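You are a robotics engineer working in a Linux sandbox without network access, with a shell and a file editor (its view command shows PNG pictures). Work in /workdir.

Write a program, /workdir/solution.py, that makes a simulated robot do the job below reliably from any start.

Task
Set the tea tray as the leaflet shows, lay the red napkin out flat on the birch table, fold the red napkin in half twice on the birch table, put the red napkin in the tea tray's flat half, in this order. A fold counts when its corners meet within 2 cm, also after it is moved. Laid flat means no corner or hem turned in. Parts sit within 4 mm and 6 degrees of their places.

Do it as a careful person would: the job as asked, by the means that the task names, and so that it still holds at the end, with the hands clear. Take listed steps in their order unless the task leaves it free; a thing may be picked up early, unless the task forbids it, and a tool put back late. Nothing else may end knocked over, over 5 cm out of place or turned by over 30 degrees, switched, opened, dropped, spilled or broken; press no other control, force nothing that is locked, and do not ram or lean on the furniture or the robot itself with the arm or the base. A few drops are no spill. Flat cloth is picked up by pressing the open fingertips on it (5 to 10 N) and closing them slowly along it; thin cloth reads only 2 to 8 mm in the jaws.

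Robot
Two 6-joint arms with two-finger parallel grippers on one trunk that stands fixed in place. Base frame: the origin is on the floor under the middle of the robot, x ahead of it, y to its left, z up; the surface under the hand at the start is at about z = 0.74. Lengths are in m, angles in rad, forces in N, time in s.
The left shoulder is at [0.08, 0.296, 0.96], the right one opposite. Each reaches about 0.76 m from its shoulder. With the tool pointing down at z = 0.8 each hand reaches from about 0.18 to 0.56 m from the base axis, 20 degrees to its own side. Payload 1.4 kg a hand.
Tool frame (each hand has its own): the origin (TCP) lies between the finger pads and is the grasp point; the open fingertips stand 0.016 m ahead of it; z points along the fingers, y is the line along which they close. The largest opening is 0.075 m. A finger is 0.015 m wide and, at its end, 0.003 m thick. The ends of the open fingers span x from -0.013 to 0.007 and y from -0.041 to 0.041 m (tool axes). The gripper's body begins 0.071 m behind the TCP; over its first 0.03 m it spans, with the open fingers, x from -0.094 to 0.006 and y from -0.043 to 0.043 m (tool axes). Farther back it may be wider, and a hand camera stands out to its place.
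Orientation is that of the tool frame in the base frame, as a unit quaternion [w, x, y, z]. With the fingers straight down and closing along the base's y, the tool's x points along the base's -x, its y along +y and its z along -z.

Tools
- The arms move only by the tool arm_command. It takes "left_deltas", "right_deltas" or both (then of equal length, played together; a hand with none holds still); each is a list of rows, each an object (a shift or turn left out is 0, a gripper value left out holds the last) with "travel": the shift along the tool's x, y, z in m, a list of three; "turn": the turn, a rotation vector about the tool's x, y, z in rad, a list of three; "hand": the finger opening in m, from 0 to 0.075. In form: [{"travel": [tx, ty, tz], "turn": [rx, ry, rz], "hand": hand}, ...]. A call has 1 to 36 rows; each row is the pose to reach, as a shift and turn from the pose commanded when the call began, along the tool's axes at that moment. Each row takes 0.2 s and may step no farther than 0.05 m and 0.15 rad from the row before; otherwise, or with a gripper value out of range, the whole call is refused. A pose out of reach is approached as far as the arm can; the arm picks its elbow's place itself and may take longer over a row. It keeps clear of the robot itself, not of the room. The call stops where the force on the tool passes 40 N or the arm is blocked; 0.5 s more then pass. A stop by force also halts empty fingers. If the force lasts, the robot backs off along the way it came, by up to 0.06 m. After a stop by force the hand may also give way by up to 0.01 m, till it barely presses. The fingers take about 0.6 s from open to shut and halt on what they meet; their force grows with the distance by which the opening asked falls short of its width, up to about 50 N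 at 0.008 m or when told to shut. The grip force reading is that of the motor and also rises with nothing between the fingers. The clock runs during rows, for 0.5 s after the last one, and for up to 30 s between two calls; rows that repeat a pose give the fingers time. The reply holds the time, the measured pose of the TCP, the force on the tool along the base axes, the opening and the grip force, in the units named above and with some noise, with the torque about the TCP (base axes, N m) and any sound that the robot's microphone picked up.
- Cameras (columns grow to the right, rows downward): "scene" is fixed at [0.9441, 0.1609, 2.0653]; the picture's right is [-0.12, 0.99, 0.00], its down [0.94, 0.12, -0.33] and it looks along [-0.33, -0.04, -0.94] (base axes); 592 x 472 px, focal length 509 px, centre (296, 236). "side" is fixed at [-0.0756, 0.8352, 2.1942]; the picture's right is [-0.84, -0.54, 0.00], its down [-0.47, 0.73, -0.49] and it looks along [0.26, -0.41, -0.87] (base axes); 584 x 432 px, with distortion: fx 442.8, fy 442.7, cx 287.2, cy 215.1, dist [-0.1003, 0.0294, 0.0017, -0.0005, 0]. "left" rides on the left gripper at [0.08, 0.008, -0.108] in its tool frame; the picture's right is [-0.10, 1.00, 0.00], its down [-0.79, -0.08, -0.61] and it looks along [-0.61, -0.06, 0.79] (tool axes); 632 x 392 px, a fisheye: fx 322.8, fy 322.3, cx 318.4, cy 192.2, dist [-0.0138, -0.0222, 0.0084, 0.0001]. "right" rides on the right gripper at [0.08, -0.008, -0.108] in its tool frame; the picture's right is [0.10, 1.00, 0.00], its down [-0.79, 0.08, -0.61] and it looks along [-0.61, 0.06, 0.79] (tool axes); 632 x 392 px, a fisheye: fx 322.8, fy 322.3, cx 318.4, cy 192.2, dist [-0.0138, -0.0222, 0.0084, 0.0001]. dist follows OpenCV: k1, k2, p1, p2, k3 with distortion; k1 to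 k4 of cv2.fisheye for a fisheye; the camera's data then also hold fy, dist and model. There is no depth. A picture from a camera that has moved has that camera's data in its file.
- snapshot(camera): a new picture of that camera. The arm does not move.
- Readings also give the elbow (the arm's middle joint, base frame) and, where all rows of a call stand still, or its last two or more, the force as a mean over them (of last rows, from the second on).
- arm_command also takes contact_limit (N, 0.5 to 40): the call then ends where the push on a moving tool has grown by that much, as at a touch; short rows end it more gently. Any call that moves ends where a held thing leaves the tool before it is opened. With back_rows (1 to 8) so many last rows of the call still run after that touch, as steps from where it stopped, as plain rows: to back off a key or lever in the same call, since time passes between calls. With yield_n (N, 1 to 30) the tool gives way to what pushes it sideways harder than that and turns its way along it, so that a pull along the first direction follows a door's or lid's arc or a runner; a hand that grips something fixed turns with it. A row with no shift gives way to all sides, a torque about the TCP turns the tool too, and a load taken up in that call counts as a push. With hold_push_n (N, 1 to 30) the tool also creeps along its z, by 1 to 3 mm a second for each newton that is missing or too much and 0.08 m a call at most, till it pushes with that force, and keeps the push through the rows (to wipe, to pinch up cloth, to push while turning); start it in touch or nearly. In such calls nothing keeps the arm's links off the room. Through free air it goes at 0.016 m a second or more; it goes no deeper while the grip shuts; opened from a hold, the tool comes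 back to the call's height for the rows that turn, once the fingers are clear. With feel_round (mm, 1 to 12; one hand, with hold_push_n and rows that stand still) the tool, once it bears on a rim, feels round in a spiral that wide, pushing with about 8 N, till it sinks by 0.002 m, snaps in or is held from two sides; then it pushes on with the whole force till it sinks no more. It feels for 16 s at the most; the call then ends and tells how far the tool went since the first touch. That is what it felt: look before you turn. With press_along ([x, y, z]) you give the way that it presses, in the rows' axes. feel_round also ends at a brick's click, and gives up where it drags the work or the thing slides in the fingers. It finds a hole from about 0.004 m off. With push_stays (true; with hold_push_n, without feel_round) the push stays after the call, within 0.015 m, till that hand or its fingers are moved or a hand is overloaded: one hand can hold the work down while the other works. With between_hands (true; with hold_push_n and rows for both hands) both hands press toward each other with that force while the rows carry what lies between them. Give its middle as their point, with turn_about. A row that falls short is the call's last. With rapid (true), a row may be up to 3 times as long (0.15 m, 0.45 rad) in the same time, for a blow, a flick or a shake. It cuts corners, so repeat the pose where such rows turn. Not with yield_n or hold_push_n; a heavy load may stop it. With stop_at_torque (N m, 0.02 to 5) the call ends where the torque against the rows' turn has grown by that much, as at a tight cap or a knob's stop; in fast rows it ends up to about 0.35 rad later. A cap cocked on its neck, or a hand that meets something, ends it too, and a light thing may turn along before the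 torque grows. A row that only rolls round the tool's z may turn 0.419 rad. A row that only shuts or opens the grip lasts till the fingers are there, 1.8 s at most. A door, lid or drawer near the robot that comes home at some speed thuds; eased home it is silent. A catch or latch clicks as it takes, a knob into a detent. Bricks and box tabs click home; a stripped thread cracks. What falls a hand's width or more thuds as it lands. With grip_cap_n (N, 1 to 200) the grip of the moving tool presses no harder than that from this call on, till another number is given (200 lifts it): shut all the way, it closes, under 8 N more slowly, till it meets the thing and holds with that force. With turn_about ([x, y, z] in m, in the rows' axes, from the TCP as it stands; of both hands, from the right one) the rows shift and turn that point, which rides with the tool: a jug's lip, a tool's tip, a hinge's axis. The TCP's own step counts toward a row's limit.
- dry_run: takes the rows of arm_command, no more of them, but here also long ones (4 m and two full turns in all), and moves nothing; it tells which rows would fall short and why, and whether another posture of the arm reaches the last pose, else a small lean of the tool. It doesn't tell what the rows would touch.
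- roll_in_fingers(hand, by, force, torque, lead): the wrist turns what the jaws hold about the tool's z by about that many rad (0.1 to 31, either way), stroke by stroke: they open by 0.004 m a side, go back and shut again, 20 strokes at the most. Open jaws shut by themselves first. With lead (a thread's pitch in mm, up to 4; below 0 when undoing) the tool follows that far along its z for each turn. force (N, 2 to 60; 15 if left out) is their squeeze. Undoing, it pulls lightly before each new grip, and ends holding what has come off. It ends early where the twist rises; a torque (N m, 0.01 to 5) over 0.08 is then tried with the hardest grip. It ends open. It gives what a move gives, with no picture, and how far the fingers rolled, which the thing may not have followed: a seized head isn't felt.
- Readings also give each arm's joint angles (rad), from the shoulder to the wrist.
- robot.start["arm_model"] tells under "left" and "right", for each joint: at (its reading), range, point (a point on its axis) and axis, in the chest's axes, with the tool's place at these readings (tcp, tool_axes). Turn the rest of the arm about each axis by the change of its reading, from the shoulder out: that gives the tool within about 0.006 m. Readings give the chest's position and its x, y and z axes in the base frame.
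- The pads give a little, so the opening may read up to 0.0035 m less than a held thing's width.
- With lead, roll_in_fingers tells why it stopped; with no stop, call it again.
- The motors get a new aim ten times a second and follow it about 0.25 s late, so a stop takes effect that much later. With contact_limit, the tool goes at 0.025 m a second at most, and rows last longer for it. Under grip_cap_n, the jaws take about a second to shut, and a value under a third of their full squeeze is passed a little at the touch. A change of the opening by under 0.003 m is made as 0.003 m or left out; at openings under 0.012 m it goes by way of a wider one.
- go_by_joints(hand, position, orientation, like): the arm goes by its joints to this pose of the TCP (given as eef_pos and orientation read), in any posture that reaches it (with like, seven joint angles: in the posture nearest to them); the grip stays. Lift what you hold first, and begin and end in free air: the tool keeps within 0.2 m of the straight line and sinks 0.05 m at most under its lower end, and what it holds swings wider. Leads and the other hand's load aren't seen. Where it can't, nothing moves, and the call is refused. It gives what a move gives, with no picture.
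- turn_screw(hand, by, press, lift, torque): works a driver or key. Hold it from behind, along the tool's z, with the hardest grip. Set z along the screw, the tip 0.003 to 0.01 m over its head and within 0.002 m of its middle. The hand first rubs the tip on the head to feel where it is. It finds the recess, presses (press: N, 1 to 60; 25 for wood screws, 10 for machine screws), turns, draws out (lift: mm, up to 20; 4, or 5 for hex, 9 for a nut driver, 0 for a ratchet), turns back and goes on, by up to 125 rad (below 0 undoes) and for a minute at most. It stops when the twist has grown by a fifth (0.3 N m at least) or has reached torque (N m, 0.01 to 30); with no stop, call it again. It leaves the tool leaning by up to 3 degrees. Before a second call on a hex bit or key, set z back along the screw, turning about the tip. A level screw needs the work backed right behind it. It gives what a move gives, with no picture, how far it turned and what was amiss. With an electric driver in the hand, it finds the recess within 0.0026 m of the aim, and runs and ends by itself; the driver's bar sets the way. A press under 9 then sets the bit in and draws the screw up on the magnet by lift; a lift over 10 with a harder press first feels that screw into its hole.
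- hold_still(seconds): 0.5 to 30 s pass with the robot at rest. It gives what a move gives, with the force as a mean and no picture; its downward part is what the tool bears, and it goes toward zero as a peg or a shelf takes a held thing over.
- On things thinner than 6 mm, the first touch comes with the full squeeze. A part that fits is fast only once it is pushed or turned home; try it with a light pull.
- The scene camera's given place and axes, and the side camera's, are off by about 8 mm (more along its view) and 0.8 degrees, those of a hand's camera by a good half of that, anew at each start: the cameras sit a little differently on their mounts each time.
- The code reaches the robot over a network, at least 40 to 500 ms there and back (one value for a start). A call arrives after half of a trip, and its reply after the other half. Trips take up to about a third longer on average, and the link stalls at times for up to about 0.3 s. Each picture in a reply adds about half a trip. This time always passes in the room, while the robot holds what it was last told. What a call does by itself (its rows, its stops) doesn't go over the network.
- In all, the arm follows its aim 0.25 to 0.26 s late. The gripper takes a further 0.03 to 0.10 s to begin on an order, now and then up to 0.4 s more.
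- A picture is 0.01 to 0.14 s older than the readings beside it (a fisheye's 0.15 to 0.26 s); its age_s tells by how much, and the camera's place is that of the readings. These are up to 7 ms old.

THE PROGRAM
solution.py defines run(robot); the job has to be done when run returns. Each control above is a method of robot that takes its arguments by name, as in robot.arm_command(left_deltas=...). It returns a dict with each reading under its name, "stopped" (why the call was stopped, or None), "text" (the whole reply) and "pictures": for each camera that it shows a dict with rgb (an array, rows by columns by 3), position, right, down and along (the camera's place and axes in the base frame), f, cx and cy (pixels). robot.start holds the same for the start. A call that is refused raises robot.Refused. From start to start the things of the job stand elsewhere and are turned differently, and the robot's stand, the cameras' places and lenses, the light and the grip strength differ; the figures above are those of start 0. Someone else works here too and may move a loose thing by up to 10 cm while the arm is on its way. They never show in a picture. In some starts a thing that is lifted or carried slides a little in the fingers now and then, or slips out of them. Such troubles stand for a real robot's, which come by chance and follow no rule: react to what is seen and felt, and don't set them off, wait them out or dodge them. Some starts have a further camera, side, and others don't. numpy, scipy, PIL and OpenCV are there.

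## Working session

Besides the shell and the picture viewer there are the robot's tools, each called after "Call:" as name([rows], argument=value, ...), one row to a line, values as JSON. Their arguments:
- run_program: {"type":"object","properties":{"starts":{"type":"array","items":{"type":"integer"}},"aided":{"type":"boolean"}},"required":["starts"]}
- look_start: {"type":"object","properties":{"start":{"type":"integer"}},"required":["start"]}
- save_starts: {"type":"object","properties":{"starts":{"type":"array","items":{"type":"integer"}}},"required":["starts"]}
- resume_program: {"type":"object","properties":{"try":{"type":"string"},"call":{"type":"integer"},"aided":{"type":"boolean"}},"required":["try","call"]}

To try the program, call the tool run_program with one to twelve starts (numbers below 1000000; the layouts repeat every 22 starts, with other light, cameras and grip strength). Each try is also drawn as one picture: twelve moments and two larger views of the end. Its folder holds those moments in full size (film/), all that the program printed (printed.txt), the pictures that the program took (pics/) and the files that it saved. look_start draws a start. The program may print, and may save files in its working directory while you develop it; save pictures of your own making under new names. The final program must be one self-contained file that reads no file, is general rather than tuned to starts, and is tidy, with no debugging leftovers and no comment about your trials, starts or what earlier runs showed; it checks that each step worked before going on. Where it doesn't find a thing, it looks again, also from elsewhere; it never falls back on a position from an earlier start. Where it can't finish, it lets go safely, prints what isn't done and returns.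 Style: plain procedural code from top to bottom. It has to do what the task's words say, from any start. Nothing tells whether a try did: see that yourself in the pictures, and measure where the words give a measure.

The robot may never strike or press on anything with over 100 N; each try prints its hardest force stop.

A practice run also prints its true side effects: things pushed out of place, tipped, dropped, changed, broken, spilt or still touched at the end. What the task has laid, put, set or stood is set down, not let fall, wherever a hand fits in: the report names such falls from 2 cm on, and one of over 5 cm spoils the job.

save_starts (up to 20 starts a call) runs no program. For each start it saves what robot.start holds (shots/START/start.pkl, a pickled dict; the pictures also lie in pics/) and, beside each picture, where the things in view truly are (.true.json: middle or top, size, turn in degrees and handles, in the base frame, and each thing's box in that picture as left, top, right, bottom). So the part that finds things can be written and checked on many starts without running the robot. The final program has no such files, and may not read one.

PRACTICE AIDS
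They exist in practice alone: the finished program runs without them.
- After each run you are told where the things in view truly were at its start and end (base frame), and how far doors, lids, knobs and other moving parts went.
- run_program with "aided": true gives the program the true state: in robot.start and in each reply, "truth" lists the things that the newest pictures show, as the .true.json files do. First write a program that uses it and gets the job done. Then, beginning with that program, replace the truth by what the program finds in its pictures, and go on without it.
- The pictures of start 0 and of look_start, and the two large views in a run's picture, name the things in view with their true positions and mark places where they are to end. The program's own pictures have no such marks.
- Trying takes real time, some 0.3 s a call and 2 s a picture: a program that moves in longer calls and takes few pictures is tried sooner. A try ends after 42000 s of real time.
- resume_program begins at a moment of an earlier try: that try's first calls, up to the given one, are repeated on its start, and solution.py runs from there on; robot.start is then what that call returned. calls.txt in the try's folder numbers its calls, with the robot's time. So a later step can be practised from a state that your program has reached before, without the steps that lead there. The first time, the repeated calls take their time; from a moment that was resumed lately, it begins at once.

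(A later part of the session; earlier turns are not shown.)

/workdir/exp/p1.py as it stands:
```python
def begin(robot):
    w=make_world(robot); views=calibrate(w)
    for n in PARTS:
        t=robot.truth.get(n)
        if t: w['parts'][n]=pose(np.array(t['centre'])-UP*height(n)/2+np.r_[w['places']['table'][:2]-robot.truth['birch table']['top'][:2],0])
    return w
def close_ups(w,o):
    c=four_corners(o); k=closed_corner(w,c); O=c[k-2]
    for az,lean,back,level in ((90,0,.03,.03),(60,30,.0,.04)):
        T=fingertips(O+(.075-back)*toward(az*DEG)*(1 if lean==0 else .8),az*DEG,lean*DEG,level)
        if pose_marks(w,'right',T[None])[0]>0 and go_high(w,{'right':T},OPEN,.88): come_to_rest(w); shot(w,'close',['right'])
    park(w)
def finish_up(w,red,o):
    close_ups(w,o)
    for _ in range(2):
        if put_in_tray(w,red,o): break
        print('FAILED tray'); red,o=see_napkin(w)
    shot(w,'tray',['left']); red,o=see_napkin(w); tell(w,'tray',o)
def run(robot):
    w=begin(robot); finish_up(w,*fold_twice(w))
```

Call:
run_program(starts=[220,221,222,223,224,226,228,230,232,234,236,238], aided=true)

```text
start 220: the program ran to its end; ended at 1557 s after 896 calls; force stops 0; side effects: none; picture: runs/111_start220/film.png
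truly, at the start (base frame, m): wooden tea tray middle [0.516, 0.351, 0.751], turned -86.0 degrees; tea cup middle [0.338, 0.543, 0.784], turned 59.0 degrees; mint tea tin middle [0.294, 0.283, 0.778], turned -112.0 degrees; sugar pot middle [0.341, 0.213, 0.77], turned 107.0 degrees; tea infuser middle [0.315, 0.46, 0.775], turned -90.0 degrees; cup lid middle [0.315, 0.37, 0.763], turned -90.0 degrees; sugar pot lid middle [0.285, 0.121, 0.757], turned -139.0 degrees; red napkin middle [0.42, -0.223, 0.756], its own corners [[0.445, -0.117, 0.765], [0.452, -0.228, 0.741], [0.47, -0.364, 0.75], [0.321, -0.165, 0.741]], 35% lying open; birch table top [0.63, 0.17, 0.74], turned -90.0 degrees; tea tray's flat half top [0.522, 0.274, 0.745], turned -86.0 degrees; drying board middle [0.315, 0.34, 0.744], turned -90.0 degrees
truly, at the end (base frame, m): wooden tea tray middle [0.516, 0.351, 0.751], turned -86.0 degrees; tea cup middle [0.338, 0.543, 0.784], turned 59.0 degrees; mint tea tin middle [0.294, 0.283, 0.778], turned -112.0 degrees; sugar pot middle [0.341, 0.213, 0.77], turned 107.0 degrees; tea infuser middle [0.315, 0.46, 0.775], turned -90.0 degrees; cup lid middle [0.315, 0.37, 0.763], turned -90.0 degrees; sugar pot lid middle [0.285, 0.121, 0.757], turned -139.0 degrees; red napkin middle [0.364, -0.135, 0.746], its own corners [[0.244, 0.002, 0.741], [0.511, 0.006, 0.741], [0.512, -0.195, 0.743], [0.239, -0.173, 0.741]], 69% lying open; birch table top [0.63, 0.17, 0.74], turned -90.0 degrees; tea tray's flat half top [0.522, 0.274, 0.745], turned -86.0 degrees; moisture meter middle [0.25, -0.617, 0.91], turned 90.0 degrees; drying board middle [0.315, 0.34, 0.744], turned -90.0 degrees
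CRASH                   ~~~~~~~~~^^^
  File "solution.py", line 2351, in fold_once
    if first_fold(w, *lay_flat(w)):
                      ~~~~~~~~^^^
  File "solution.py", line 2142, in lay_flat
    raise RuntimeError("the napkin could not be laid flat")
RuntimeError: the napkin could not be laid flat

start 221: the program ran to its end; ended at 766 s after 378 calls; force stops 0; side effects: none; picture: runs/111_start221/film.png
truly, at the start (base frame, m): wooden tea tray middle [0.598, 0.327, 0.751], turned -90.0 degrees; tea cup middle [0.407, 0.533, 0.784], turned 14.0 degrees; mint tea tin middle [0.441, 0.246, 0.778], turned -9.0 degrees; sugar pot middle [0.429, 0.168, 0.77], turned 73.0 degrees; tea infuser middle [0.415, 0.41, 0.775], turned -90.0 degrees; cup lid middle [0.415, 0.32, 0.763], turned -90.0 degrees; sugar pot lid middle [0.392, 0.089, 0.757], turned -18.0 degrees; red napkin middle [0.475, -0.276, 0.756], its own corners [[0.496, -0.176, 0.761], [0.502, -0.27, 0.741], [0.552, -0.415, 0.761], [0.412, -0.248, 0.741]], 36% lying open; birch table top [0.73, 0.12, 0.74], turned -90.0 degrees; tea tray's flat half top [0.598, 0.251, 0.745], turned -90.0 degrees; drying board middle [0.415, 0.29, 0.744], turned -90.0 degrees
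truly, at the end (base frame, m): wooden tea tray middle [0.598, 0.327, 0.751], turned -90.0 degrees; tea cup middle [0.407, 0.533, 0.784], turned 14.0 degrees; mint tea tin middle [0.441, 0.246, 0.778], turned -9.0 degrees; sugar pot middle [0.429, 0.168, 0.77], turned 73.0 degrees; tea infuser middle [0.415, 0.41, 0.775], turned -90.0 degrees; cup lid middle [0.415, 0.32, 0.763], turned -90.0 degrees; sugar pot lid middle [0.392, 0.089, 0.757], turned -18.0 degrees; red napkin middle [0.439, -0.082, 0.748], its own corners [[0.366, -0.132, 0.741], [0.378, -0.138, 0.752], [0.363, -0.161, 0.741], [0.36, -0.14, 0.742]], 26% lying open; birch table top [0.73, 0.12, 0.74], turned -90.0 degrees; tea tray's flat half top [0.598, 0.251, 0.745], turned -90.0 degrees; moisture meter middle [0.35, -0.667, 0.91], turned 90.0 degrees; copper watering jug middle [0.138, -0.731, 0.962], turned -70.0 degrees; drying board middle [0.415, 0.29, 0.744], turned -90.0 degrees; soaking bowl middle [-0.07, -0.68, 0.928], turned 90.0 degrees; seed jar lid middle [0.01, -0.85, 0.984], turned 90.0 degrees; seed jar middle [0.01, -0.85, 0.944], turned 90.0 degrees

start 222: the program ran to its end; ended at 675 s after 394 calls; force stops 0; side effects: none; picture: runs/111_start222/film.png
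truly, at the start (base frame, m): wooden tea tray middle [0.506, 0.338, 0.751], turned -89.0 degrees; tea cup middle [0.294, 0.544, 0.784], turned 162.0 degrees; mint tea tin middle [0.306, 0.262, 0.778], turned -24.0 degrees; sugar pot middle [0.303, 0.187, 0.77], turned -137.0 degrees; tea infuser middle [0.293, 0.449, 0.775], turned -5.0 degrees; cup lid middle [0.281, 0.362, 0.763], turned 121.0 degrees; sugar pot lid middle [0.277, 0.111, 0.757], turned 56.0 degrees; red napkin middle [0.441, -0.239, 0.758], its own corners [[0.493, -0.146, 0.749], [0.486, -0.255, 0.741], [0.436, -0.402, 0.741], [0.358, -0.151, 0.741]], 37% lying open; birch table top [0.63, 0.17, 0.74], turned -90.0 degrees; tea tray's flat half top [0.508, 0.261, 0.745], turned -89.0 degrees; drying board middle [0.315, 0.34, 0.744], turned -90.0 degrees
truly, at the end (base frame, m): wooden tea tray middle [0.506, 0.338, 0.751], turned -89.0 degrees; tea cup middle [0.294, 0.544, 0.784], turned 162.0 degrees; mint tea tin middle [0.306, 0.262, 0.778], turned -24.0 degrees; sugar pot middle [0.303, 0.187, 0.77], turned -136.0 degrees; tea infuser middle [0.293, 0.449, 0.775], turned -5.0 degrees; cup lid middle [0.281, 0.362, 0.763], turned 121.0 degrees; sugar pot lid middle [0.266, 0.123, 0.754], turned 80.0 degrees; red napkin middle [0.513, 0.264, 0.751], its own corners [[0.45, 0.198, 0.746], [0.454, 0.186, 0.751], [0.452, 0.188, 0.746], [0.448, 0.195, 0.746]], 25% lying open; birch table top [0.63, 0.17, 0.74], turned -90.0 degrees; tea tray's flat half top [0.508, 0.262, 0.745], turned -89.0 degrees; moisture meter middle [0.25, -0.617, 0.91], turned 90.0 degrees; copper watering jug middle [0.038, -0.681, 0.962], turned -70.0 degrees; drying board middle [0.315, 0.34, 0.744], turned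 -90.0 degrees; seedling tray middle [0.52, -0.66, 0.934], turned 90.0 degrees; soaking bowl middle [-0.17, -0.63, 0.928], turned 90.0 degrees

start 223: the program ran to its end; ended at 1573 s after 856 calls; force stops 0; side effects: none; picture: runs/111_start223/film.png
truly, at the start (base frame, m): wooden tea tray middle [0.51, 0.28, 0.751], turned -90.0 degrees; tea cup middle [0.337, 0.496, 0.784], turned 13.0 degrees; mint tea tin middle [0.315, 0.234, 0.778], turned -90.0 degrees; sugar pot middle [0.315, 0.154, 0.77], turned -90.0 degrees; tea infuser middle [0.315, 0.41, 0.775], turned -90.0 degrees; cup lid middle [0.35, 0.333, 0.763], turned 3.0 degrees; sugar pot lid middle [0.315, 0.077, 0.757], turned -90.0 degrees; red napkin middle [0.444, -0.316, 0.758], its own corners [[0.508, -0.225, 0.765], [0.483, -0.339, 0.741], [0.423, -0.467, 0.741], [0.384, -0.219, 0.741]], 35% lying open; birch table top [0.63, 0.12, 0.74], turned -90.0 degrees; tea tray's flat half top [0.51, 0.204, 0.745], turned -90.0 degrees; drying board middle [0.315, 0.29, 0.744], turned -90.0 degrees
truly, at the end (base frame, m): wooden tea tray middle [0.51, 0.28, 0.751], turned -90.0 degrees; tea cup middle [0.337, 0.496, 0.784], turned 13.0 degrees; mint tea tin middle [0.315, 0.234, 0.778], turned -90.0 degrees; sugar pot middle [0.315, 0.154, 0.77], turned -90.0 degrees; tea infuser middle [0.315, 0.41, 0.775], turned -90.0 degrees; cup lid middle [0.35, 0.333, 0.763], turned 3.0 degrees; sugar pot lid middle [0.315, 0.077, 0.757], turned -90.0 degrees; red napkin middle [0.405, -0.158, 0.741], its own corners [[0.255, -0.321, 0.741], [0.234, -0.014, 0.741], [0.549, 0.005, 0.744], [0.557, -0.296, 0.755]], 100% lying open; birch table top [0.63, 0.12, 0.74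], turned -90.0 degrees; tea tray's flat half top [0.51, 0.204, 0.745], turned -90.0 degrees; drying board middle [0.315, 0.29, 0.744], turned -90.0 degrees; tea tray leaflet middle [0.761, 0.164, 0.873], turned -91.0 degrees
CRASH                   ~~~~~~~~~^^^
  File "solution.py", line 2351, in fold_once
    if first_fold(w, *lay_flat(w)):
                      ~~~~~~~~^^^
  File "solution.py", line 2142, in lay_flat
    raise RuntimeError("the napkin could not be laid flat")
RuntimeError: the napkin could not be laid flat

start 224: the program ran to its end; ended at 1841 s after 994 calls; force stops 0; side effects: none; picture: runs/111_start224/film.png
truly, at the start (base frame, m): wooden tea tray middle [0.618, 0.302, 0.751], turned -90.0 degrees; tea cup middle [0.437, 0.5, 0.784], turned 177.0 degrees; mint tea tin middle [0.363, 0.216, 0.776], turned -172.0 degrees; sugar pot middle [0.448, 0.142, 0.77], turned 151.0 degrees; tea infuser middle [0.427, 0.395, 0.775], turned 178.0 degrees; cup lid middle [0.415, 0.32, 0.763], turned -90.0 degrees; sugar pot lid middle [0.39, 0.051, 0.757], turned -122.0 degrees; red napkin middle [0.541, -0.257, 0.759], its own corners [[0.582, -0.157, 0.756], [0.591, -0.281, 0.741], [0.547, -0.412, 0.741], [0.438, -0.172, 0.741]], 37% lying open; birch table top [0.73, 0.12, 0.74], turned -90.0 degrees; tea tray's flat half top [0.618, 0.226, 0.745], turned -90.0 degrees; drying board middle [0.415, 0.29, 0.744], turned -90.0 degrees
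truly, at the end (base frame, m): wooden tea tray middle [0.618, 0.302, 0.751], turned -90.0 degrees; tea cup middle [0.437, 0.5, 0.784], turned 177.0 degrees; mint tea tin middle [0.363, 0.216, 0.776], turned -172.0 degrees; sugar pot middle [0.448, 0.142, 0.77], turned 151.0 degrees; tea infuser middle [0.427, 0.395, 0.775], turned 178.0 degrees; cup lid middle [0.415, 0.32, 0.763], turned -90.0 degrees; sugar pot lid middle [0.39, 0.051, 0.757], turned -122.0 degrees; red napkin middle [0.436, -0.175, 0.741], its own corners [[0.349, -0.327, 0.741], [0.325, -0.042, 0.707], [0.588, -0.024, 0.746], [0.579, -0.333, 0.741]], 88% lying open; birch table top [0.73, 0.12, 0.74], turned -90.0 degrees; tea tray's flat half top [0.618, 0.226, 0.745], turned -90.0 degrees; moisture meter middle [0.35, -0.667, 0.91], turned 90.0 degrees; drying board middle [0.415, 0.29, 0.744], turned -90.0 degrees
CRASH                   ~~~~~~~~~^^^
  File "solution.py", line 2351, in fold_once
    if first_fold(w, *lay_flat(w)):
                      ~~~~~~~~^^^
  File "solution.py", line 2142, in lay_flat
    raise RuntimeError("the napkin could not be laid flat")
RuntimeError: the napkin could not be laid flat

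start 226: the program ran to its end; ended at 475 s after 252 calls; force stops 0; side effects: none; picture: runs/111_start226/film.png
truly, at the start (base frame, m): wooden tea tray middle [0.61, 0.33, 0.751], turned -90.0 degrees; tea cup middle [0.418, 0.569, 0.784], turned 83.0 degrees; mint tea tin middle [0.469, 0.303, 0.775], turned 174.0 degrees; sugar pot middle [0.415, 0.204, 0.77], turned -90.0 degrees; tea infuser middle [0.383, 0.462, 0.775], turned -169.0 degrees; cup lid middle [0.362, 0.288, 0.76], turned -29.0 degrees; sugar pot lid middle [0.367, 0.085, 0.754], turned -91.0 degrees; red napkin middle [0.483, -0.253, 0.759], its own corners [[0.546, -0.15, 0.754], [0.513, -0.265, 0.741], [0.499, -0.401, 0.766], [0.389, -0.182, 0.741]], 32% lying open; birch table top [0.73, 0.17, 0.74], turned -90.0 degrees; tea tray's flat half top [0.61, 0.254, 0.745], turned -90.0 degrees; drying board middle [0.415, 0.34, 0.744], turned -90.0 degrees
truly, at the end (base frame, m): wooden tea tray middle [0.61, 0.33, 0.751], turned -90.0 degrees; tea cup middle [0.418, 0.569, 0.784], turned 83.0 degrees; mint tea tin middle [0.469, 0.303, 0.775], turned 174.0 degrees; sugar pot middle [0.415, 0.204, 0.77], turned -90.0 degrees; tea infuser middle [0.383, 0.462, 0.775], turned -169.0 degrees; cup lid middle [0.362, 0.288, 0.76], turned -29.0 degrees; sugar pot lid middle [0.367, 0.086, 0.754], turned -92.0 degrees; red napkin middle [0.625, 0.27, 0.753], its own corners [[0.559, 0.204, 0.746], [0.535, 0.223, 0.751], [0.538, 0.205, 0.746], [0.549, 0.21, 0.746]], 24% lying open; birch table top [0.73, 0.17, 0.74], turned -90.0 degrees; tea tray's flat half top [0.61, 0.254, 0.745], turned -90.0 degrees; moisture meter middle [0.35, -0.617, 0.91], turned 90.0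 degrees; copper watering jug middle [0.138, -0.681, 0.962], turned -70.0 degrees; drying board middle [0.415, 0.34, 0.744], turned -90.0 degrees; soaking bowl middle [-0.07, -0.63, 0.928], turned 90.0 degrees; seed jar lid middle [0.01, -0.8, 0.984], turned 90.0 degrees; seed jar middle [0.01, -0.8, 0.944], turned 90.0 degrees

start 228: the program ran to its end; ended at 636 s after 333 calls; force stops 0; side effects: none; picture: runs/111_start228/film.png
truly, at the start (base frame, m): wooden tea tray middle [0.56, 0.23, 0.751], turned -90.0 degrees; tea cup middle [0.343, 0.505, 0.781], turned -78.0 degrees; mint tea tin middle [0.381, 0.192, 0.778], turned 75.0 degrees; sugar pot middle [0.308, 0.122, 0.766], turned 0.0 degrees; tea infuser middle [0.395, 0.366, 0.775], turned -42.0 degrees; cup lid middle [0.365, 0.27, 0.763], turned -90.0 degrees; sugar pot lid middle [0.365, 0.027, 0.757], turned -90.0 degrees; red napkin middle [0.475, -0.334, 0.758], its own corners [[0.541, -0.241, 0.759], [0.506, -0.34, 0.74], [0.488, -0.467, 0.741], [0.382, -0.24, 0.741]], 34% lying open; birch table top [0.68, 0.07, 0.74], turned -90.0 degrees; tea tray's flat half top [0.56, 0.154, 0.745], turned -90.0 degrees; drying board middle [0.365, 0.24, 0.744], turned -90.0 degrees
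truly, at the end (base frame, m): wooden tea tray middle [0.56, 0.23, 0.751], turned -90.0 degrees; tea cup middle [0.343, 0.505, 0.781], turned -78.0 degrees; mint tea tin middle [0.381, 0.192, 0.778], turned 75.0 degrees; sugar pot middle [0.308, 0.122, 0.766], turned 0.0 degrees; tea infuser middle [0.395, 0.366, 0.775], turned -42.0 degrees; cup lid middle [0.365, 0.27, 0.763], turned -90.0 degrees; sugar pot lid middle [0.365, 0.027, 0.757], turned -90.0 degrees; red napkin middle [0.388, -0.126, 0.751], its own corners [[0.319, -0.178, 0.741], [0.31, -0.182, 0.746], [0.305, -0.176, 0.741], [0.304, -0.164, 0.741]], 22% lying open; birch table top [0.68, 0.07, 0.74], turned -90.0 degrees; tea tray's flat half top [0.56, 0.154, 0.745], turned -90.0 degrees; moisture meter middle [0.3, -0.717, 0.91], turned 90.0 degrees; copper watering jug middle [0.088, -0.781, 0.962], turned -70.0 degrees; drying board middle [0.365, 0.24, 0.744], turned -90.0 degrees

start 230: the program ran to its end; ended at 990 s after 586 calls; force stops 0; side effects: none; picture: runs/111_start230/film.png
truly, at the start (base frame, m): wooden tea tray middle [0.51, 0.38, 0.751], turned -90.0 degrees; tea cup middle [0.261, 0.623, 0.781], turned 161.0 degrees; mint tea tin middle [0.265, 0.33, 0.776], turned 120.0 degrees; sugar pot middle [0.368, 0.233, 0.767], turned -83.0 degrees; tea infuser middle [0.371, 0.626, 0.772], turned -72.0 degrees; cup lid middle [0.267, 0.42, 0.761], turned 122.0 degrees; sugar pot lid middle [0.294, 0.174, 0.757], turned -114.0 degrees; red napkin middle [0.37, -0.21, 0.757], its own corners [[0.397, -0.118, 0.757], [0.402, -0.218, 0.741], [0.412, -0.363, 0.741], [0.249, -0.178, 0.741]], 37% lying open; birch table top [0.63, 0.22, 0.74], turned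 -90.0 degrees; tea tray's flat half top [0.51, 0.304, 0.745], turned -90.0 degrees; drying board middle [0.315, 0.39, 0.744], turned -90.0 degrees
truly, at the end (base frame, m): wooden tea tray middle [0.51, 0.38, 0.751], turned -90.0 degrees; tea cup middle [0.261, 0.623, 0.781], turned 161.0 degrees; mint tea tin middle [0.265, 0.33, 0.776], turned 120.0 degrees; sugar pot middle [0.368, 0.233, 0.767], turned -83.0 degrees; tea infuser middle [0.371, 0.626, 0.772], turned -72.0 degrees; cup lid middle [0.267, 0.42, 0.761], turned 122.0 degrees; sugar pot lid middle [0.294, 0.174, 0.757], turned -114.0 degrees; red napkin middle [0.369, -0.073, 0.741], its own corners [[0.509, -0.22, 0.741], [0.506, 0.088, 0.741], [0.313, 0.08, 0.741], [0.322, -0.233, 0.742]], 81% lying open; birch table top [0.63, 0.22, 0.74], turned -90.0 degrees; tea tray's flat half top [0.51, 0.304, 0.745], turned -90.0 degrees; moisture meter middle [0.25, -0.567, 0.91], turned 90.0 degrees; copper watering jug middle [0.038, -0.631, 0.962], turned -70.0 degrees; drying board middle [0.315, 0.39, 0.744], turned -90.0 degrees; seedling tray middle [0.52, -0.61, 0.934], turned 90.0 degrees; soaking bowl middle [-0.17, -0.58, 0.928], turned 90.0 degrees; seed jar lid middle [-0.09, -0.75, 0.984], turned 90.0 degrees
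CRASH ^^
    return umr_maximum(a, axis, None, out, keepdims, initial, where)
ValueError: zero-size array to reduction operation maximum which has no identity

start 232: the program ran to its end; ended at 1404 s after 811 calls; force stops 0; side effects: desk napkin on the floor; picture: runs/111_start232/film.png
truly, at the start (base frame, m): wooden tea tray middle [0.563, 0.294, 0.751], turned -92.0 degrees; tea cup middle [0.416, 0.553, 0.781], turned -53.0 degrees; mint tea tin middle [0.342, 0.226, 0.778], turned -7.0 degrees; sugar pot middle [0.313, 0.157, 0.767], turned -17.0 degrees; tea infuser middle [0.391, 0.425, 0.775], turned 56.0 degrees; cup lid middle [0.365, 0.32, 0.763], turned -90.0 degrees; sugar pot lid middle [0.315, 0.083, 0.754], turned 167.0 degrees; red napkin middle [0.453, -0.321, 0.757], its own corners [[0.495, -0.205, 0.766], [0.474, -0.309, 0.741], [0.489, -0.489, 0.741], [0.329, -0.26, 0.741]], 38% lying open; birch table top [0.68, 0.12, 0.74], turned -90.0 degrees; tea tray's flat half top [0.56, 0.218, 0.745], turned -92.0 degrees; drying board middle [0.365, 0.29, 0.744], turned -90.0 degrees
truly, at the end (base frame, m): wooden tea tray middle [0.563, 0.294, 0.751], turned -92.0 degrees; tea cup middle [0.416, 0.553, 0.781], turned -53.0 degrees; mint tea tin middle [0.342, 0.226, 0.778], turned -7.0 degrees; sugar pot middle [0.313, 0.157, 0.767], turned -17.0 degrees; tea infuser middle [0.391, 0.425, 0.775], turned 56.0 degrees; cup lid middle [0.365, 0.32, 0.763], turned -90.0 degrees; sugar pot lid middle [0.315, 0.083, 0.754], turned 167.0 degrees; red napkin middle [0.289, -0.193, 0.014], its own corners [[0.169, -0.161, 0.015], [0.275, -0.06, 0.004], [0.315, -0.283, 0.018], [0.322, -0.367, 0.001]], 34% lying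 open; birch table top [0.68, 0.12, 0.74], turned -90.0 degrees; tea tray's flat half top [0.56, 0.218, 0.745], turned -92.0 degrees; moisture meter middle [0.3, -0.667, 0.91], turned 90.0 degrees; copper watering jug middle [0.088, -0.731, 0.962], turned -70.0 degrees; drying board middle [0.365, 0.29, 0.744], turned -90.0 degrees; soaking bowl middle [-0.12, -0.68, 0.928], turned 90.0 degrees; seedling tray middle [0.57, -0.71, 0.934], turned 90.0 degrees
CRASH ~~~~~~^^^
  File "solution.py", line 2114, in lay_flat
    red, outline = see_napkin(w)
                   ~~~~~~~~~~^^^
  File "solution.py", line 1540, in see_napkin
    raise RuntimeError("the napkin is nowhere to be seen on the table")
RuntimeError: the napkin is nowhere to be seen on the table

start 234: the program ran to its end; ended at 3065 s after 1704 calls; force stops 0; side effects: none; picture: runs/111_start234/film.png
truly, at the start (base frame, m): wooden tea tray middle [0.56, 0.38, 0.751], turned -90.0 degrees; tea cup middle [0.343, 0.626, 0.784], turned -107.0 degrees; mint tea tin middle [0.335, 0.328, 0.778], turned -161.0 degrees; sugar pot middle [0.333, 0.254, 0.77], turned -14.0 degrees; tea infuser middle [0.329, 0.514, 0.775], turned -78.0 degrees; cup lid middle [0.396, 0.416, 0.763], turned -23.0 degrees; sugar pot lid middle [0.365, 0.177, 0.757], turned -90.0 degrees; red napkin middle [0.46, -0.17, 0.758], its own corners [[0.498, -0.087, 0.764], [0.492, -0.185, 0.741], [0.463, -0.328, 0.763], [0.351, -0.099, 0.741]], 37% lying open; birch table top [0.68, 0.22, 0.74], turned -90.0 degrees; tea tray's flat half top [0.56, 0.304, 0.745], turned -90.0 degrees; drying board middle [0.365, 0.39, 0.744], turned -90.0 degrees
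truly, at the end (base frame, m): wooden tea tray middle [0.56, 0.38, 0.751], turned -90.0 degrees; tea cup middle [0.343, 0.626, 0.784], turned -107.0 degrees; mint tea tin middle [0.335, 0.328, 0.778], turned -161.0 degrees; sugar pot middle [0.333, 0.254, 0.77], turned -14.0 degrees; tea infuser middle [0.329, 0.514, 0.775], turned -78.0 degrees; cup lid middle [0.396, 0.416, 0.763], turned -23.0 degrees; sugar pot lid middle [0.365, 0.177, 0.757], turned -90.0 degrees; red napkin middle [0.414, -0.08, 0.743], its own corners [[0.351, 0.071, 0.741], [0.278, -0.213, 0.74], [0.561, -0.227, 0.741], [0.534, 0.065, 0.741]], 83% lying open; birch table top [0.68, 0.22, 0.74], turned -90.0 degrees; tea tray's flat half top [0.56, 0.304, 0.745], turned -90.0 degrees; moisture meter middle [0.3, -0.567, 0.91], turned 90.0 degrees; drying board middle [0.365, 0.39, 0.744], turned -90.0 degrees
CRASH                   ~~~~~~~~~^^^
  File "solution.py", line 2351, in fold_once
    if first_fold(w, *lay_flat(w)):
                      ~~~~~~~~^^^
  File "solution.py", line 2142, in lay_flat
    raise RuntimeError("the napkin could not be laid flat")
RuntimeError: the napkin could not be laid flat

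start 236: the program ran to its end; ended at 1400 s after 808 calls; force stops 0; side effects: none; picture: runs/111_start236/film.png
truly, at the start (base frame, m): wooden tea tray middle [0.567, 0.345, 0.751], turned -92.0 degrees; tea cup middle [0.346, 0.582, 0.784], turned 22.0 degrees; mint tea tin middle [0.389, 0.28, 0.778], turned -134.0 degrees; sugar pot middle [0.404, 0.207, 0.77], turned -3.0 degrees; tea infuser middle [0.309, 0.482, 0.772], turned 103.0 degrees; cup lid middle [0.335, 0.383, 0.763], turned -16.0 degrees; sugar pot lid middle [0.365, 0.127, 0.757], turned -90.0 degrees; red napkin middle [0.479, -0.256, 0.761], its own corners [[0.551, -0.165, 0.753], [0.498, -0.248, 0.741], [0.519, -0.4, 0.768], [0.386, -0.196, 0.741]], 32% lying open; birch table top [0.68, 0.17, 0.74], turned -90.0 degrees; tea tray's flat half top [0.565, 0.269, 0.745], turned -92.0 degrees; drying board middle [0.365, 0.34, 0.744], turned -90.0 degrees
truly, at the end (base frame, m): wooden tea tray middle [0.567, 0.345, 0.751], turned -92.0 degrees; tea cup middle [0.346, 0.582, 0.784], turned 22.0 degrees; mint tea tin middle [0.389, 0.28, 0.778], turned -134.0 degrees; sugar pot middle [0.404, 0.207, 0.77], turned -3.0 degrees; tea infuser middle [0.309, 0.482, 0.772], turned 103.0 degrees; cup lid middle [0.335, 0.383, 0.763], turned -16.0 degrees; sugar pot lid middle [0.365, 0.127, 0.757], turned -90.0 degrees; red napkin middle [0.367, -0.125, 0.743], its own corners [[0.407, 0.02, 0.741], [0.496, 0.02, 0.741], [0.463, -0.292, 0.741], [0.347, -0.284, 0.741]], 64% lying open; birch table top [0.68, 0.17, 0.74], turned -90.0 degrees; tea tray's flat half top [0.565, 0.269, 0.745], turned -92.0 degrees; moisture meter middle [0.3, -0.617, 0.91], turned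 90.0 degrees; drying board middle [0.365, 0.34, 0.744], turned -90.0 degrees
CRASH                   ~~~~~~~~~^^^
  File "solution.py", line 2351, in fold_once
    if first_fold(w, *lay_flat(w)):
                      ~~~~~~~~^^^
  File "solution.py", line 2142, in lay_flat
    raise RuntimeError("the napkin could not be laid flat")
RuntimeError: the napkin could not be laid flat

start 238: the program ran to its end; ended at 2165 s after 1179 calls; force stops 0; side effects: none; picture: runs/111_start238/film.png
truly, at the start (base frame, m): wooden tea tray middle [0.51, 0.28, 0.751], turned -90.0 degrees; tea cup middle [0.28, 0.523, 0.784], turned -36.0 degrees; mint tea tin middle [0.287, 0.224, 0.778], turned 73.0 degrees; sugar pot middle [0.366, 0.229, 0.767], turned -149.0 degrees; tea infuser middle [0.277, 0.395, 0.775], turned -7.0 degrees; cup lid middle [0.315, 0.32, 0.763], turned -90.0 degrees; sugar pot lid middle [0.279, 0.072, 0.757], turned -150.0 degrees; red napkin middle [0.372, -0.265, 0.76], its own corners [[0.409, -0.164, 0.755], [0.388, -0.268, 0.741], [0.401, -0.412, 0.77], [0.314, -0.208, 0.741]], 30% lying open; birch table top [0.63, 0.12, 0.74], turned -90.0 degrees; tea tray's flat half top [0.51, 0.204, 0.745], turned -90.0 degrees; drying board middle [0.315, 0.29, 0.744], turned -90.0 degrees
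truly, at the end (base frame, m): wooden tea tray middle [0.51, 0.28, 0.751], turned -90.0 degrees; tea cup middle [0.28, 0.523, 0.784], turned -36.0 degrees; mint tea tin middle [0.287, 0.224, 0.778], turned 73.0 degrees; sugar pot middle [0.366, 0.229, 0.767], turned -149.0 degrees; tea infuser middle [0.277, 0.395, 0.775], turned -7.0 degrees; cup lid middle [0.315, 0.32, 0.763], turned -90.0 degrees; sugar pot lid middle [0.263, 0.09, 0.753], turned -147.0 degrees; red napkin middle [0.377, -0.171, 0.74], its own corners [[0.291, -0.369, 0.747], [0.575, -0.248, 0.741], [0.448, 0.034, 0.741], [0.202, -0.093, 0.691]], 97% lying open; birch table top [0.63, 0.12, 0.74], turned -90.0 degrees; tea tray's flat half top [0.51, 0.204, 0.745], turned -90.0 degrees; drying board middle [0.315, 0.29, 0.744], turned -90.0 degrees; tea tray leaflet middle [0.74, 0.143, 0.873], turned -92.0 degrees
CRASH                   ~~~~~~~~~^^^
  File "solution.py", line 2351, in fold_once
    if first_fold(w, *lay_flat(w)):
                      ~~~~~~~~^^^
  File "solution.py", line 2142, in lay_flat
    raise RuntimeError("the napkin could not be laid flat")
RuntimeError: the napkin could not be laid flat
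```

```bash
cd /workdir && sed -n 262,335p src/f_hands.py; cat cl.py dg.sh t55.py
```

```text
def pinch(w, targets, force):
    """Press open fingertips on the cloth and close them slowly along it. Returns each hand's pressing pose and its
    opening before."""
    touching = press(w, targets, force)
    pressed = {hand: (aim(w, hand), opening(w, hand)) for hand in targets}
    for share in np.r_[np.linspace(0, 1, 8)[1:], 1]:
        play(w, {hand: [frame] for hand, (frame, _) in pressed.items()},
             {hand: (1 - share) * width for hand, (_, width) in pressed.items()}, grip_cap_n=200)
    print("  pinch", {hand[0]: (opening(w, hand), np.round((tip_of(hand_pose(w, hand)) - tip_of(touching[hand])) * 1000, 1)) for hand in touching})  #DBG
    move_hands(w, {hand: [shifted(frame, 0.003 * UP)] for hand, frame in touching.items()}, 0.05)
    return pressed


def unpinch(w, pressed):
    """Let pleats go by opening the fingers while they press on them, which spreads them out again."""
    pressed = {hand: pressed[hand] for hand in pressed if has_cloth(w, hand)}
    if pressed:
        shares = np.r_[0, np.linspace(0, 1, 8)]
        move_hands(w, {hand: [frame] for hand, (frame, _) in pressed.items()}, 0.03)
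        play(w, {hand: [frame] * len(shares) for hand, (frame, _) in pressed.items()},
             {hand: shares * width for hand, (_, width) in pressed.items()})
        move_hands(w, {hand: [shifted(hand_pose(w, hand), 0.008 * UP)] for hand in pressed}, 0.05)


def withdraw(w, hands, width=0.02):
    """Open the fingers a little and draw them back from the cloth."""
    play(w, {hand: [aim(w, hand)] * 2 for hand in hands}, {hand: max(width, opening(w, hand)) for hand in hands})
    routes = {}
    for hand in hands:
        ways = unit(np.linspace(-aim(w, hand)[:3, 2], UP + (0.4, 0, 0), 6))
        frames = near_poses(aim(w, hand), 0.05 * ways)
        routes[hand] = [frames[np.argmax(np.minimum(pose_marks(w, hand, frames), 0.5) - 0.02 * np.arange(6))]]
    move_hands(w, routes, speed=0.06)
    settle(w, hands)


def let_down(w, hands, trail, width=0.04):
    """Let go of a crease: the finger on the side where the cloth trails stays, the other one moves away over the table."""
    shares, paths = np.linspace(0, 1, 6)[1:], {}
    for hand in hands:
        closing = aim(w, hand)[:3, 1]
        away = np.r_[-np.sign(closing[:2] @ trail) * closing[:2], abs(closing[2])]
        paths[hand] = [shifted(aim(w, hand), share * width / 2 * away) for share in shares]
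    play(w, paths, {hand: shares * width for hand in hands})
    withdraw(w, hands)


def take_cloth(w, red, routes, force, width=PINCH, smooth=False):
    """Pinch the cloth where the routes begin. True if each hand holds it; else it is left lying."""
    targets = hover(w, {hand: route[0] for hand, route in routes.items()}, red, width, smooth)
    if targets is None:
        return False
    pressed = pinch(w, targets, force)
    if holding(w, routes):
        return True
    unpinch(w, pressed)
    withdraw(w, list(routes))
    return False


def slide(w, red, options, closings=None):
    """Press fingertips on the cloth and slide it along the table. Of the `options`, each a list of spots per hand,
    an early one that is well within reach is taken. With `closings` the fingers are open. True if it was done."""
    plans = [plan_slide(w, paths, closings) for paths in options]
    mark, routes = plans[np.argmax([plan[0] - 0.03 * rank for rank, plan in enumerate(plans)])]
    print("  slide", round(mark, 2), describe(routes), {h[0]: np.round(table_coords(w, [apply(p, UP * TIP)[:2] for p in r]), 2).tolist() for h, r in routes.items()})  #DBG
    width = OPEN if closings else STROKE
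    targets = mark > -np.inf and hover(w, {hand: route[0] for hand, route in routes.items()}, red, width)
    if not targets or not move_hands(w, {hand: [shifted(targets[hand], 0.006 * UP)] for hand in routes}, 0.04):
        return False
    for hand, route in routes.items():
        lagging = route[:-1] + [shifted(route[-1], 0.01 * unit(route[-1][:3, 3] - route[-2][:3, 3]))]
# condensed cloth log: cl.py RUN [starts]
import sys,glob,re
for d in sorted(glob.glob(f'runs/{sys.argv[1]}_start*')):
    if len(sys.argv)>2 and d.split('start')[-1] not in sys.argv[2].split(','): continue
    out=[]; op=''
    for l in open(d+'/dbg.txt'):
        if l.startswith('SHOT') and ' open ' in l: op=l.split()[6]
        if l.startswith('FLAT'): out.append((re.findall(r"'(\w+)'",l) or ['-'])[0][:3]+op[-3:].replace('1.0','*'))
        elif l.startswith(('RESULT','FAILED','PARTS FAILED','Trace')): out.append(l.strip())
        elif l.startswith(('FOLD','TRAY')): out.append('\n     '+re.sub(r'\.(?=[ \]])','',' '.join(l.split())))
        elif l.startswith(('  fold','  to tray')): out.append(re.sub(r"['{} ]",'',l.strip()))
    print(d[5:],' '.join(out))
#!/bin/bash
# dg.sh RUN... : short dbg
for r in "$@"; do for d in runs/${r}*; do echo "== ${d#runs/}"; grep -v "CHECKPOINT\|  look\|cloth shift\|  above\|  press\|SHOT.* fold\|^FOLD1" $d/dbg.txt | sed "s/array//g; s/  */ /g; s/[(')]//g" | cut -c1-170; done; done
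# t55.py RUN_startK,.. tags : hand picture or top view (true corners) at SHOTs
from dv import *
import sys,dv
ims=[];L=[]
def top(w,v,T,left,res=.0013):
    tb=w['places']['table']; xs=tb[0]+np.arange(0.02,-.45,-res); ys=tb[1]+np.arange(left,left-.47,-res)
    im=np.clip(top_view(v,v['rgb'],xs,ys,.004),0,255).astype(np.uint8).copy()
    P=lambda p:(int((ys[0]-p[1])/res),int((xs[0]-p[0])/res))
    if 'red napkin' in T:
        c=apply(on_table(tb)@inverse(on_table(np.r_[T['birch table']['top'][:2],0])),T['red napkin']['own_corners'])
        for i,p in enumerate(c):
            cv2.circle(im,P(p),2,(0,255,255),-1); cv2.putText(im,str(i),np.add(P(p),[(-12,-4),(4,-4),(4,12),(-12,12)][i]).tolist(),0,.45,(0,255,255),1)
    return im
for d in sum([sorted(glob.glob(f'runs/{r}*')) for r in sys.argv[1].split(',')],[]):
    run=d[5:]; log=load(run)
    for l in open(d+'/dbg.txt'):
        if l.startswith('SHOT') and l.split()[2] in sys.argv[2].split(','):
            c=int(l.split()[1]); w=state(run,c); tag=l.split()[2]
            while c<len(log) and log[c][0]=='snapshot':
                v=view_at(w,log,c); c+=1
                if v['name'] in HANDS: im=cv2.resize(np.uint8(255*(v['rgb'][:,120:512]/255)**.75),(362,362),interpolation=cv2.INTER_AREA)
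                else: im=top(w,v,v['truth'],.37 if tag=='tray' else -.03)
                ims.append(im); L.append(f'{run[:3]} {run[9:]} {tag}')
                if v['name'] not in HANDS: break
    dv._L.clear()
sheet(ims,'a',int(sys.argv[3]) if len(sys.argv)>3 else 4,float(sys.argv[4]) if len(sys.argv)>4 else 1,L)
```

```bash
cd /workdir; python3 cl.py 111
```

```text
111_start220 -.35 spr.46 com.69 dra.76 lay.86 dip.92 dra.92 pus.85 dip* dra.99 fold1.09l:[(-87,10),(-150,36)],r:[(-267,10),(-5,31)] 
     FOLD1 10:310 20:316 21:11 30:4 31:308 32:315 [150 314 153 305] 8 0.488 fold0.72l:[(-60,48),(-90,41)],r:[(-240,20),(90,48)] 
     FOLD2 10:17 20:13 21:19 30:12 31:21 32:4 [155 147 132 101] 14 0.178 -.27 spr.38 com.45 dra.53 lay.41 dra.43 spr.42 com0.6 dra.62 mis.62 com.63 lay.47 dra.49 lay.33 dra.42 spr0.4 com.47 lay.59 dra.72 lay.67 dra.75 lay.62 com.75 dra.76 Traceback (most recent call last):
111_start221 -.36 spr.48 com.62 dra.77 lay.68 dra.85 lay.77 dip.87 pus.87 dip.72 dra* dra.99 fold1.25l:[(-86,30),(-132,44)],r:[(-266,10),(30,36)] 
     FOLD1 10:309 20:321 21:20 30:11 31:304 32:316 [157 317 152 317] 6 0.509 fold0.98l:[(-60,30),(-90,31)],r:[(-240,40),(90,41)] 
     FOLD2 10:17 20:29 21:29 30:10 31:20 32:21 [142 158 144 156] 6 0.232 totray-infNone FAILED tray totray-infNone FAILED tray 
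     TRAY 10:17 20:29 21:29 30:10 31:20 32:21 [142 158 144 156] 6 0.232
111_start222 -.37 spr.68 com.73 mis.75 com0.8 mis.81 com.82 lay.78 dip.92 pus.83 dip.99 fold0.99l:[(-83,10),(-132,44)],r:[(-263,10),(12,38)] 
     FOLD1 10:306 20:316 21:31 30:3 31:303 32:314 [148 306 156 315] 6 0.49 fold0.57l:[(-58,40),(-90,48)],r:[(-58,30),(-107,35)] 
     FOLD2 10:13 20:12 21:9 30:7 31:9 32:8 [157 155 152 135] 5 0.229 totray0.77l:[(36,10),(47,42)] 
     TRAY 10:13 20:10 21:5 30:3 31:11 32:8 [154 166 153 153] 6 0.252
111_start223 -.35 spr.79 com.75 mis.78 com.77 mis.79 com0.8 mis.77 com.81 pus.99 dip.99 fold0.58l:[(-93,10),(-147,44)],r:[(87,10),(-3,38)] 
     FOLD1 10:309 20:321 21:15 30:42 31:288 32:299 [147 315 154 312] 7 0.489 fold0.78l:[(-81,30),(-90,41)],r:[(-261,40),(90,48)] 
     FOLD2 10:36 20:41 21:20 30:31 31:10 32:27 [185 157 137 140] 18 0.233 -.25 spr.32 com.32 lay.35 dra.36 spr.43 com.49 dra.49 lay.82 dip.95 pus.84 dip.99 dra.99 pus.84 dip.99 lay.86 com.99 dra* pus.87 dip* dra.99 mis.97 com.87 pus* Traceback (most recent call last):
111_start224 -.37 spr0.7 com.75 mis.74 com0.8 lay.81 com.86 lay.69 com.68 lay.57 dra0.6 lay.85 dip.86 pus.86 dip.88 mis.81 com.81 dra.99 fold1.32l:[(-87,30),(-132,39)],r:[(-267,0),(30,35)] 
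     FOLD1 10:315 20:331 21:21 30:72 31:295 32:307 [155 302 150 321] 26 0.508 -.36 spr.37 com.43 lay.37 dra0.4 spr.44 com.44 dra.44 spr.45 com.45 lay.22 dra0.3 spr.35 com.49 dra.45 spr.57 com0.8 dra.78 lay.81 dra.86 lay.71 dra0.9 lay.79 dip.86 Traceback (most recent call last):
111_start226 -.32 spr.63 com.83 mis.84 com.98 fold1.29l:[(-88,30),(-132,39)],r:[(-268,0),(30,35)] 
     FOLD1 10:312 20:320 21:9 30:7 31:306 32:315 [157 318 151 316] 4 0.509 fold0.67l:[(-58,40),(-90,41)],r:[(-238,30),(90,31)] 
     FOLD2 10:13 20:20 21:8 30:14 31:11 32:14 [130 159 151 156] 4 0.23 totray0.58l:[(48,20),(44,42)] 
     TRAY 10:31 20:21 21:18 30:11 31:19 32:12 [170 149 147 144] 9 0.238
111_start228 -.34 spr.67 com.75 mis.72 com.72 lay.84 dip.92 pus.86 dip* dra* fold1.23l:[(-88,30),(-117,44)],r:[(-268,10),(27,38)] 
     FOLD1 10:309 20:319 21:24 30:9 31:300 32:310 [140 317 154 312] 10 0.481 fold0.41l:[(-43,40),(-90,41)],r:[(-43,30),(-90,31)] 
     FOLD2 10:11 20:14 21:9 30:20 31:19 32:12 [155 145 160 119] 7 0.214 totray-infNone FAILED tray totray-infNone FAILED tray 
     TRAY 10:11 20:14 21:9 30:20 31:19 32:12 [155 145 160 119] 7 0.214
111_start230 -.37 spr0.6 com.79 dra.86 lay.87 dip.99 fold1.32l:[(-81,0),(-132,35)],r:[(-261,0),(30,35)] 
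     FOLD1 10:313 20:319 21:6 30:13 31:309 32:316 [153 315 154 314] 3 0.502 fold0.8l:[(-58,40),(-90,41)],r:[(-238,30),(90,48)] 
     FOLD2 10:15 20:16 21:5 30:8 31:7 32:7 [163 152 144 110] 9 0.202 -.19 spr.21 com.21 lay.51 dra.67 lay.62 dra.64 lay.57 dra.86 dra.88 lay.85 dip.93 lay.75 com.81 Traceback (most recent call last):
111_start232 -.38 spr.65 com.67 mis.68 com.75 lay.83 dip.94 pus.86 dip* dra* fold0.87l:[(-89,10),(-135,40)],r:[(-269,10),(27,38)] 
     FOLD1 10:310 20:316 21:29 30:9 31:309 32:313 [141 309 125 325] 11 0.434 -.35 spr.41 com.67 dra.82 dra.82 lay.77 com.85 lay.71 dip.88 mis.82 pus.86 dip.99 dra* fold1.07l:[(-91,10),(-135,36)],r:[(89,10),(45,40)] 
     FOLD1 10:11 20:324 21:317 30:313 31:306 32:11 [158 323 147 309] 8 0.496 -.24 spr.26 com.33 lay.36 dra.36 spr.37 Traceback (most recent call last):
111_start234 -.37 spr.67 com.72 mis0.7 com.74 mis.71 com.75 mis.72 com.74 lay.86 dip.97 dra.97 fold1.45l:[(-85,10),(-132,39)],r:[(-265,10),(30,36)] 
     FOLD1 10:310 20:310 21:3 30:45 31:280 32:280 [155 308 153 316] 3 0.499 fold1.08l:[(-60,40),(-90,41)],r:[(-240,30),(90,48)] 
     FOLD2 10:23 20:13 21:14 30:8 31:17 32:5 [156 148 147 109] 5 0.199 -.28 spr.29 com.33 lay.38 dra.42 spr.43 com.46 lay.69 dip.72 pus.51 dip.85 dra.98 dra.97 fold1.5l:[(-84,0),(-132,35)],r:[(-264,0),(30,35)] 
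     FOLD1 10:311 20:307 21:5 30:21 31:310 32:306 [155 308 130 311] 8 0.459 fold0.94l:[(-62,40),(-90,41)],r:[(-242,30),(90,48)] 
     FOLD2 10:10 20:11 21:1 30:45 31:53 32:54 [142 140 143 112] 11 0.187 -.27 spr0.3 com.32 lay.59 dra.68 dra.67 dra.67 lay.81 dip.86 pus.88 dip.99 dra* fold1.51l:[(-266,20),(15,45)],r:[(-266,10),(15,40)] 
     FOLD1 10:315 20:325 21:56 30:25 31:311 32:316 [144 315 131 299] 18 0.444 -.46 com.46 lay.85 dra.95 lay.84 dra.89 lay.72 dra0.9 pus.86 dip0.8 dra.98 lay.81 com.81 lay.68 dra.84 lay.71 dra.87 lay.73 dra.79 lay.66 dra.81 mis.74 com.93 dra.96 Traceback (most recent call last):
111_start236 -.32 spr.68 com.88 mis.93 pus.88 dip.99 dra.98 fold1.17l:[(-85,10),(-147,35)],r:[(-265,10),(33,38)] 
     FOLD1 10:312 20:311 21:5 30:52 31:311 32:311 [159 309 107 309] 16 0.433 -.34 spr.35 com.36 lay.32 dra.45 dra.45 lay.36 dra.42 spr.46 com.49 dra.52 mis0.5 com.53 lay0.9 dra.95 lay.79 com.81 lay.63 dra.77 mis.72 com.85 dra.87 lay0.7 dip0.8 Traceback (most recent call last):
111_start238 -0.3 spr.41 com.52 dra.67 lay.87 dip.94 pus.84 dip.99 dra.99 fold0.61l:[(-85,10),(-158,54)],r:[(-265,10),(12,38)] 
     FOLD1 10:313 20:321 21:17 30:4 31:309 32:317 [134 314 160 308] 10 0.469 fold0.91l:[(-67,40),(-73,42)],r:[(-247,30),(90,41)] 
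     FOLD2 10:21 20:22 21:32 30:22 31:29 32:43 [156 154 169 73] 19 0.169 -.35 spr.42 com.44 mis.44 com.45 lay.82 dip.91 pus.83 dip.99 dra.98 pus.83 dip.98 fold0.69l:[(-85,10),(-158,54)],r:[(-265,10),(12,38)] 
     FOLD1 10:316 20:318 21:3 30:18 31:306 32:308 [123 316 163 305] 9 0.458 fold0.78l:[(-69,40),(-90,41)],r:[(-249,30),(90,48)] 
     FOLD2 10:38 20:43 21:16 30:13 31:30 32:31 [160 147 139 183] 23 0.245 -.35 spr.42 com.45 dra.47 lay.26 dra.27 spr.27 com.34 dra.32 spr.35 com.36 dra.37 spr.42 com0.4 lay.54 dra.56 lay.57 dra.57 lay.47 dra.49 mis.49 com.62 dra.62 lay.62 Traceback (most recent call last):
```

```bash
cd /workdir && python3 t55.py 111 fold1 6 0.85
```

```text
(no output)
```

View /workdir/v/a.png

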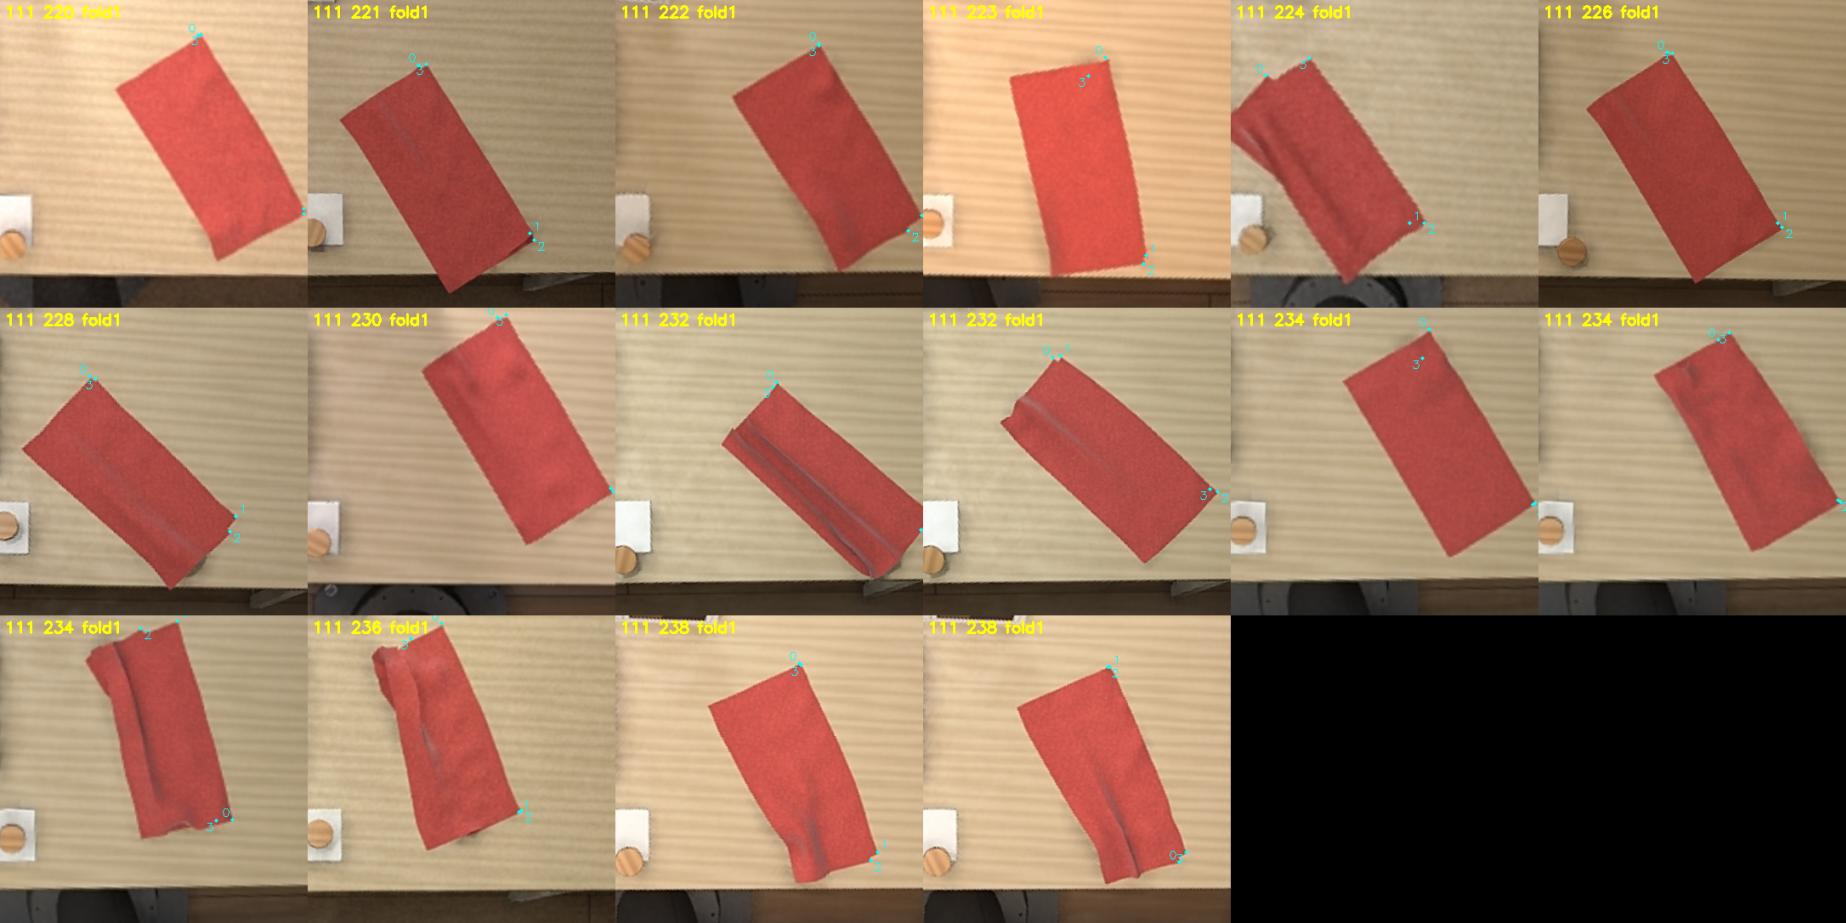

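```bash
cd /workdir && python3 t55.py 111 fold2,tray 6 0.85
```

```text
(no output)
```

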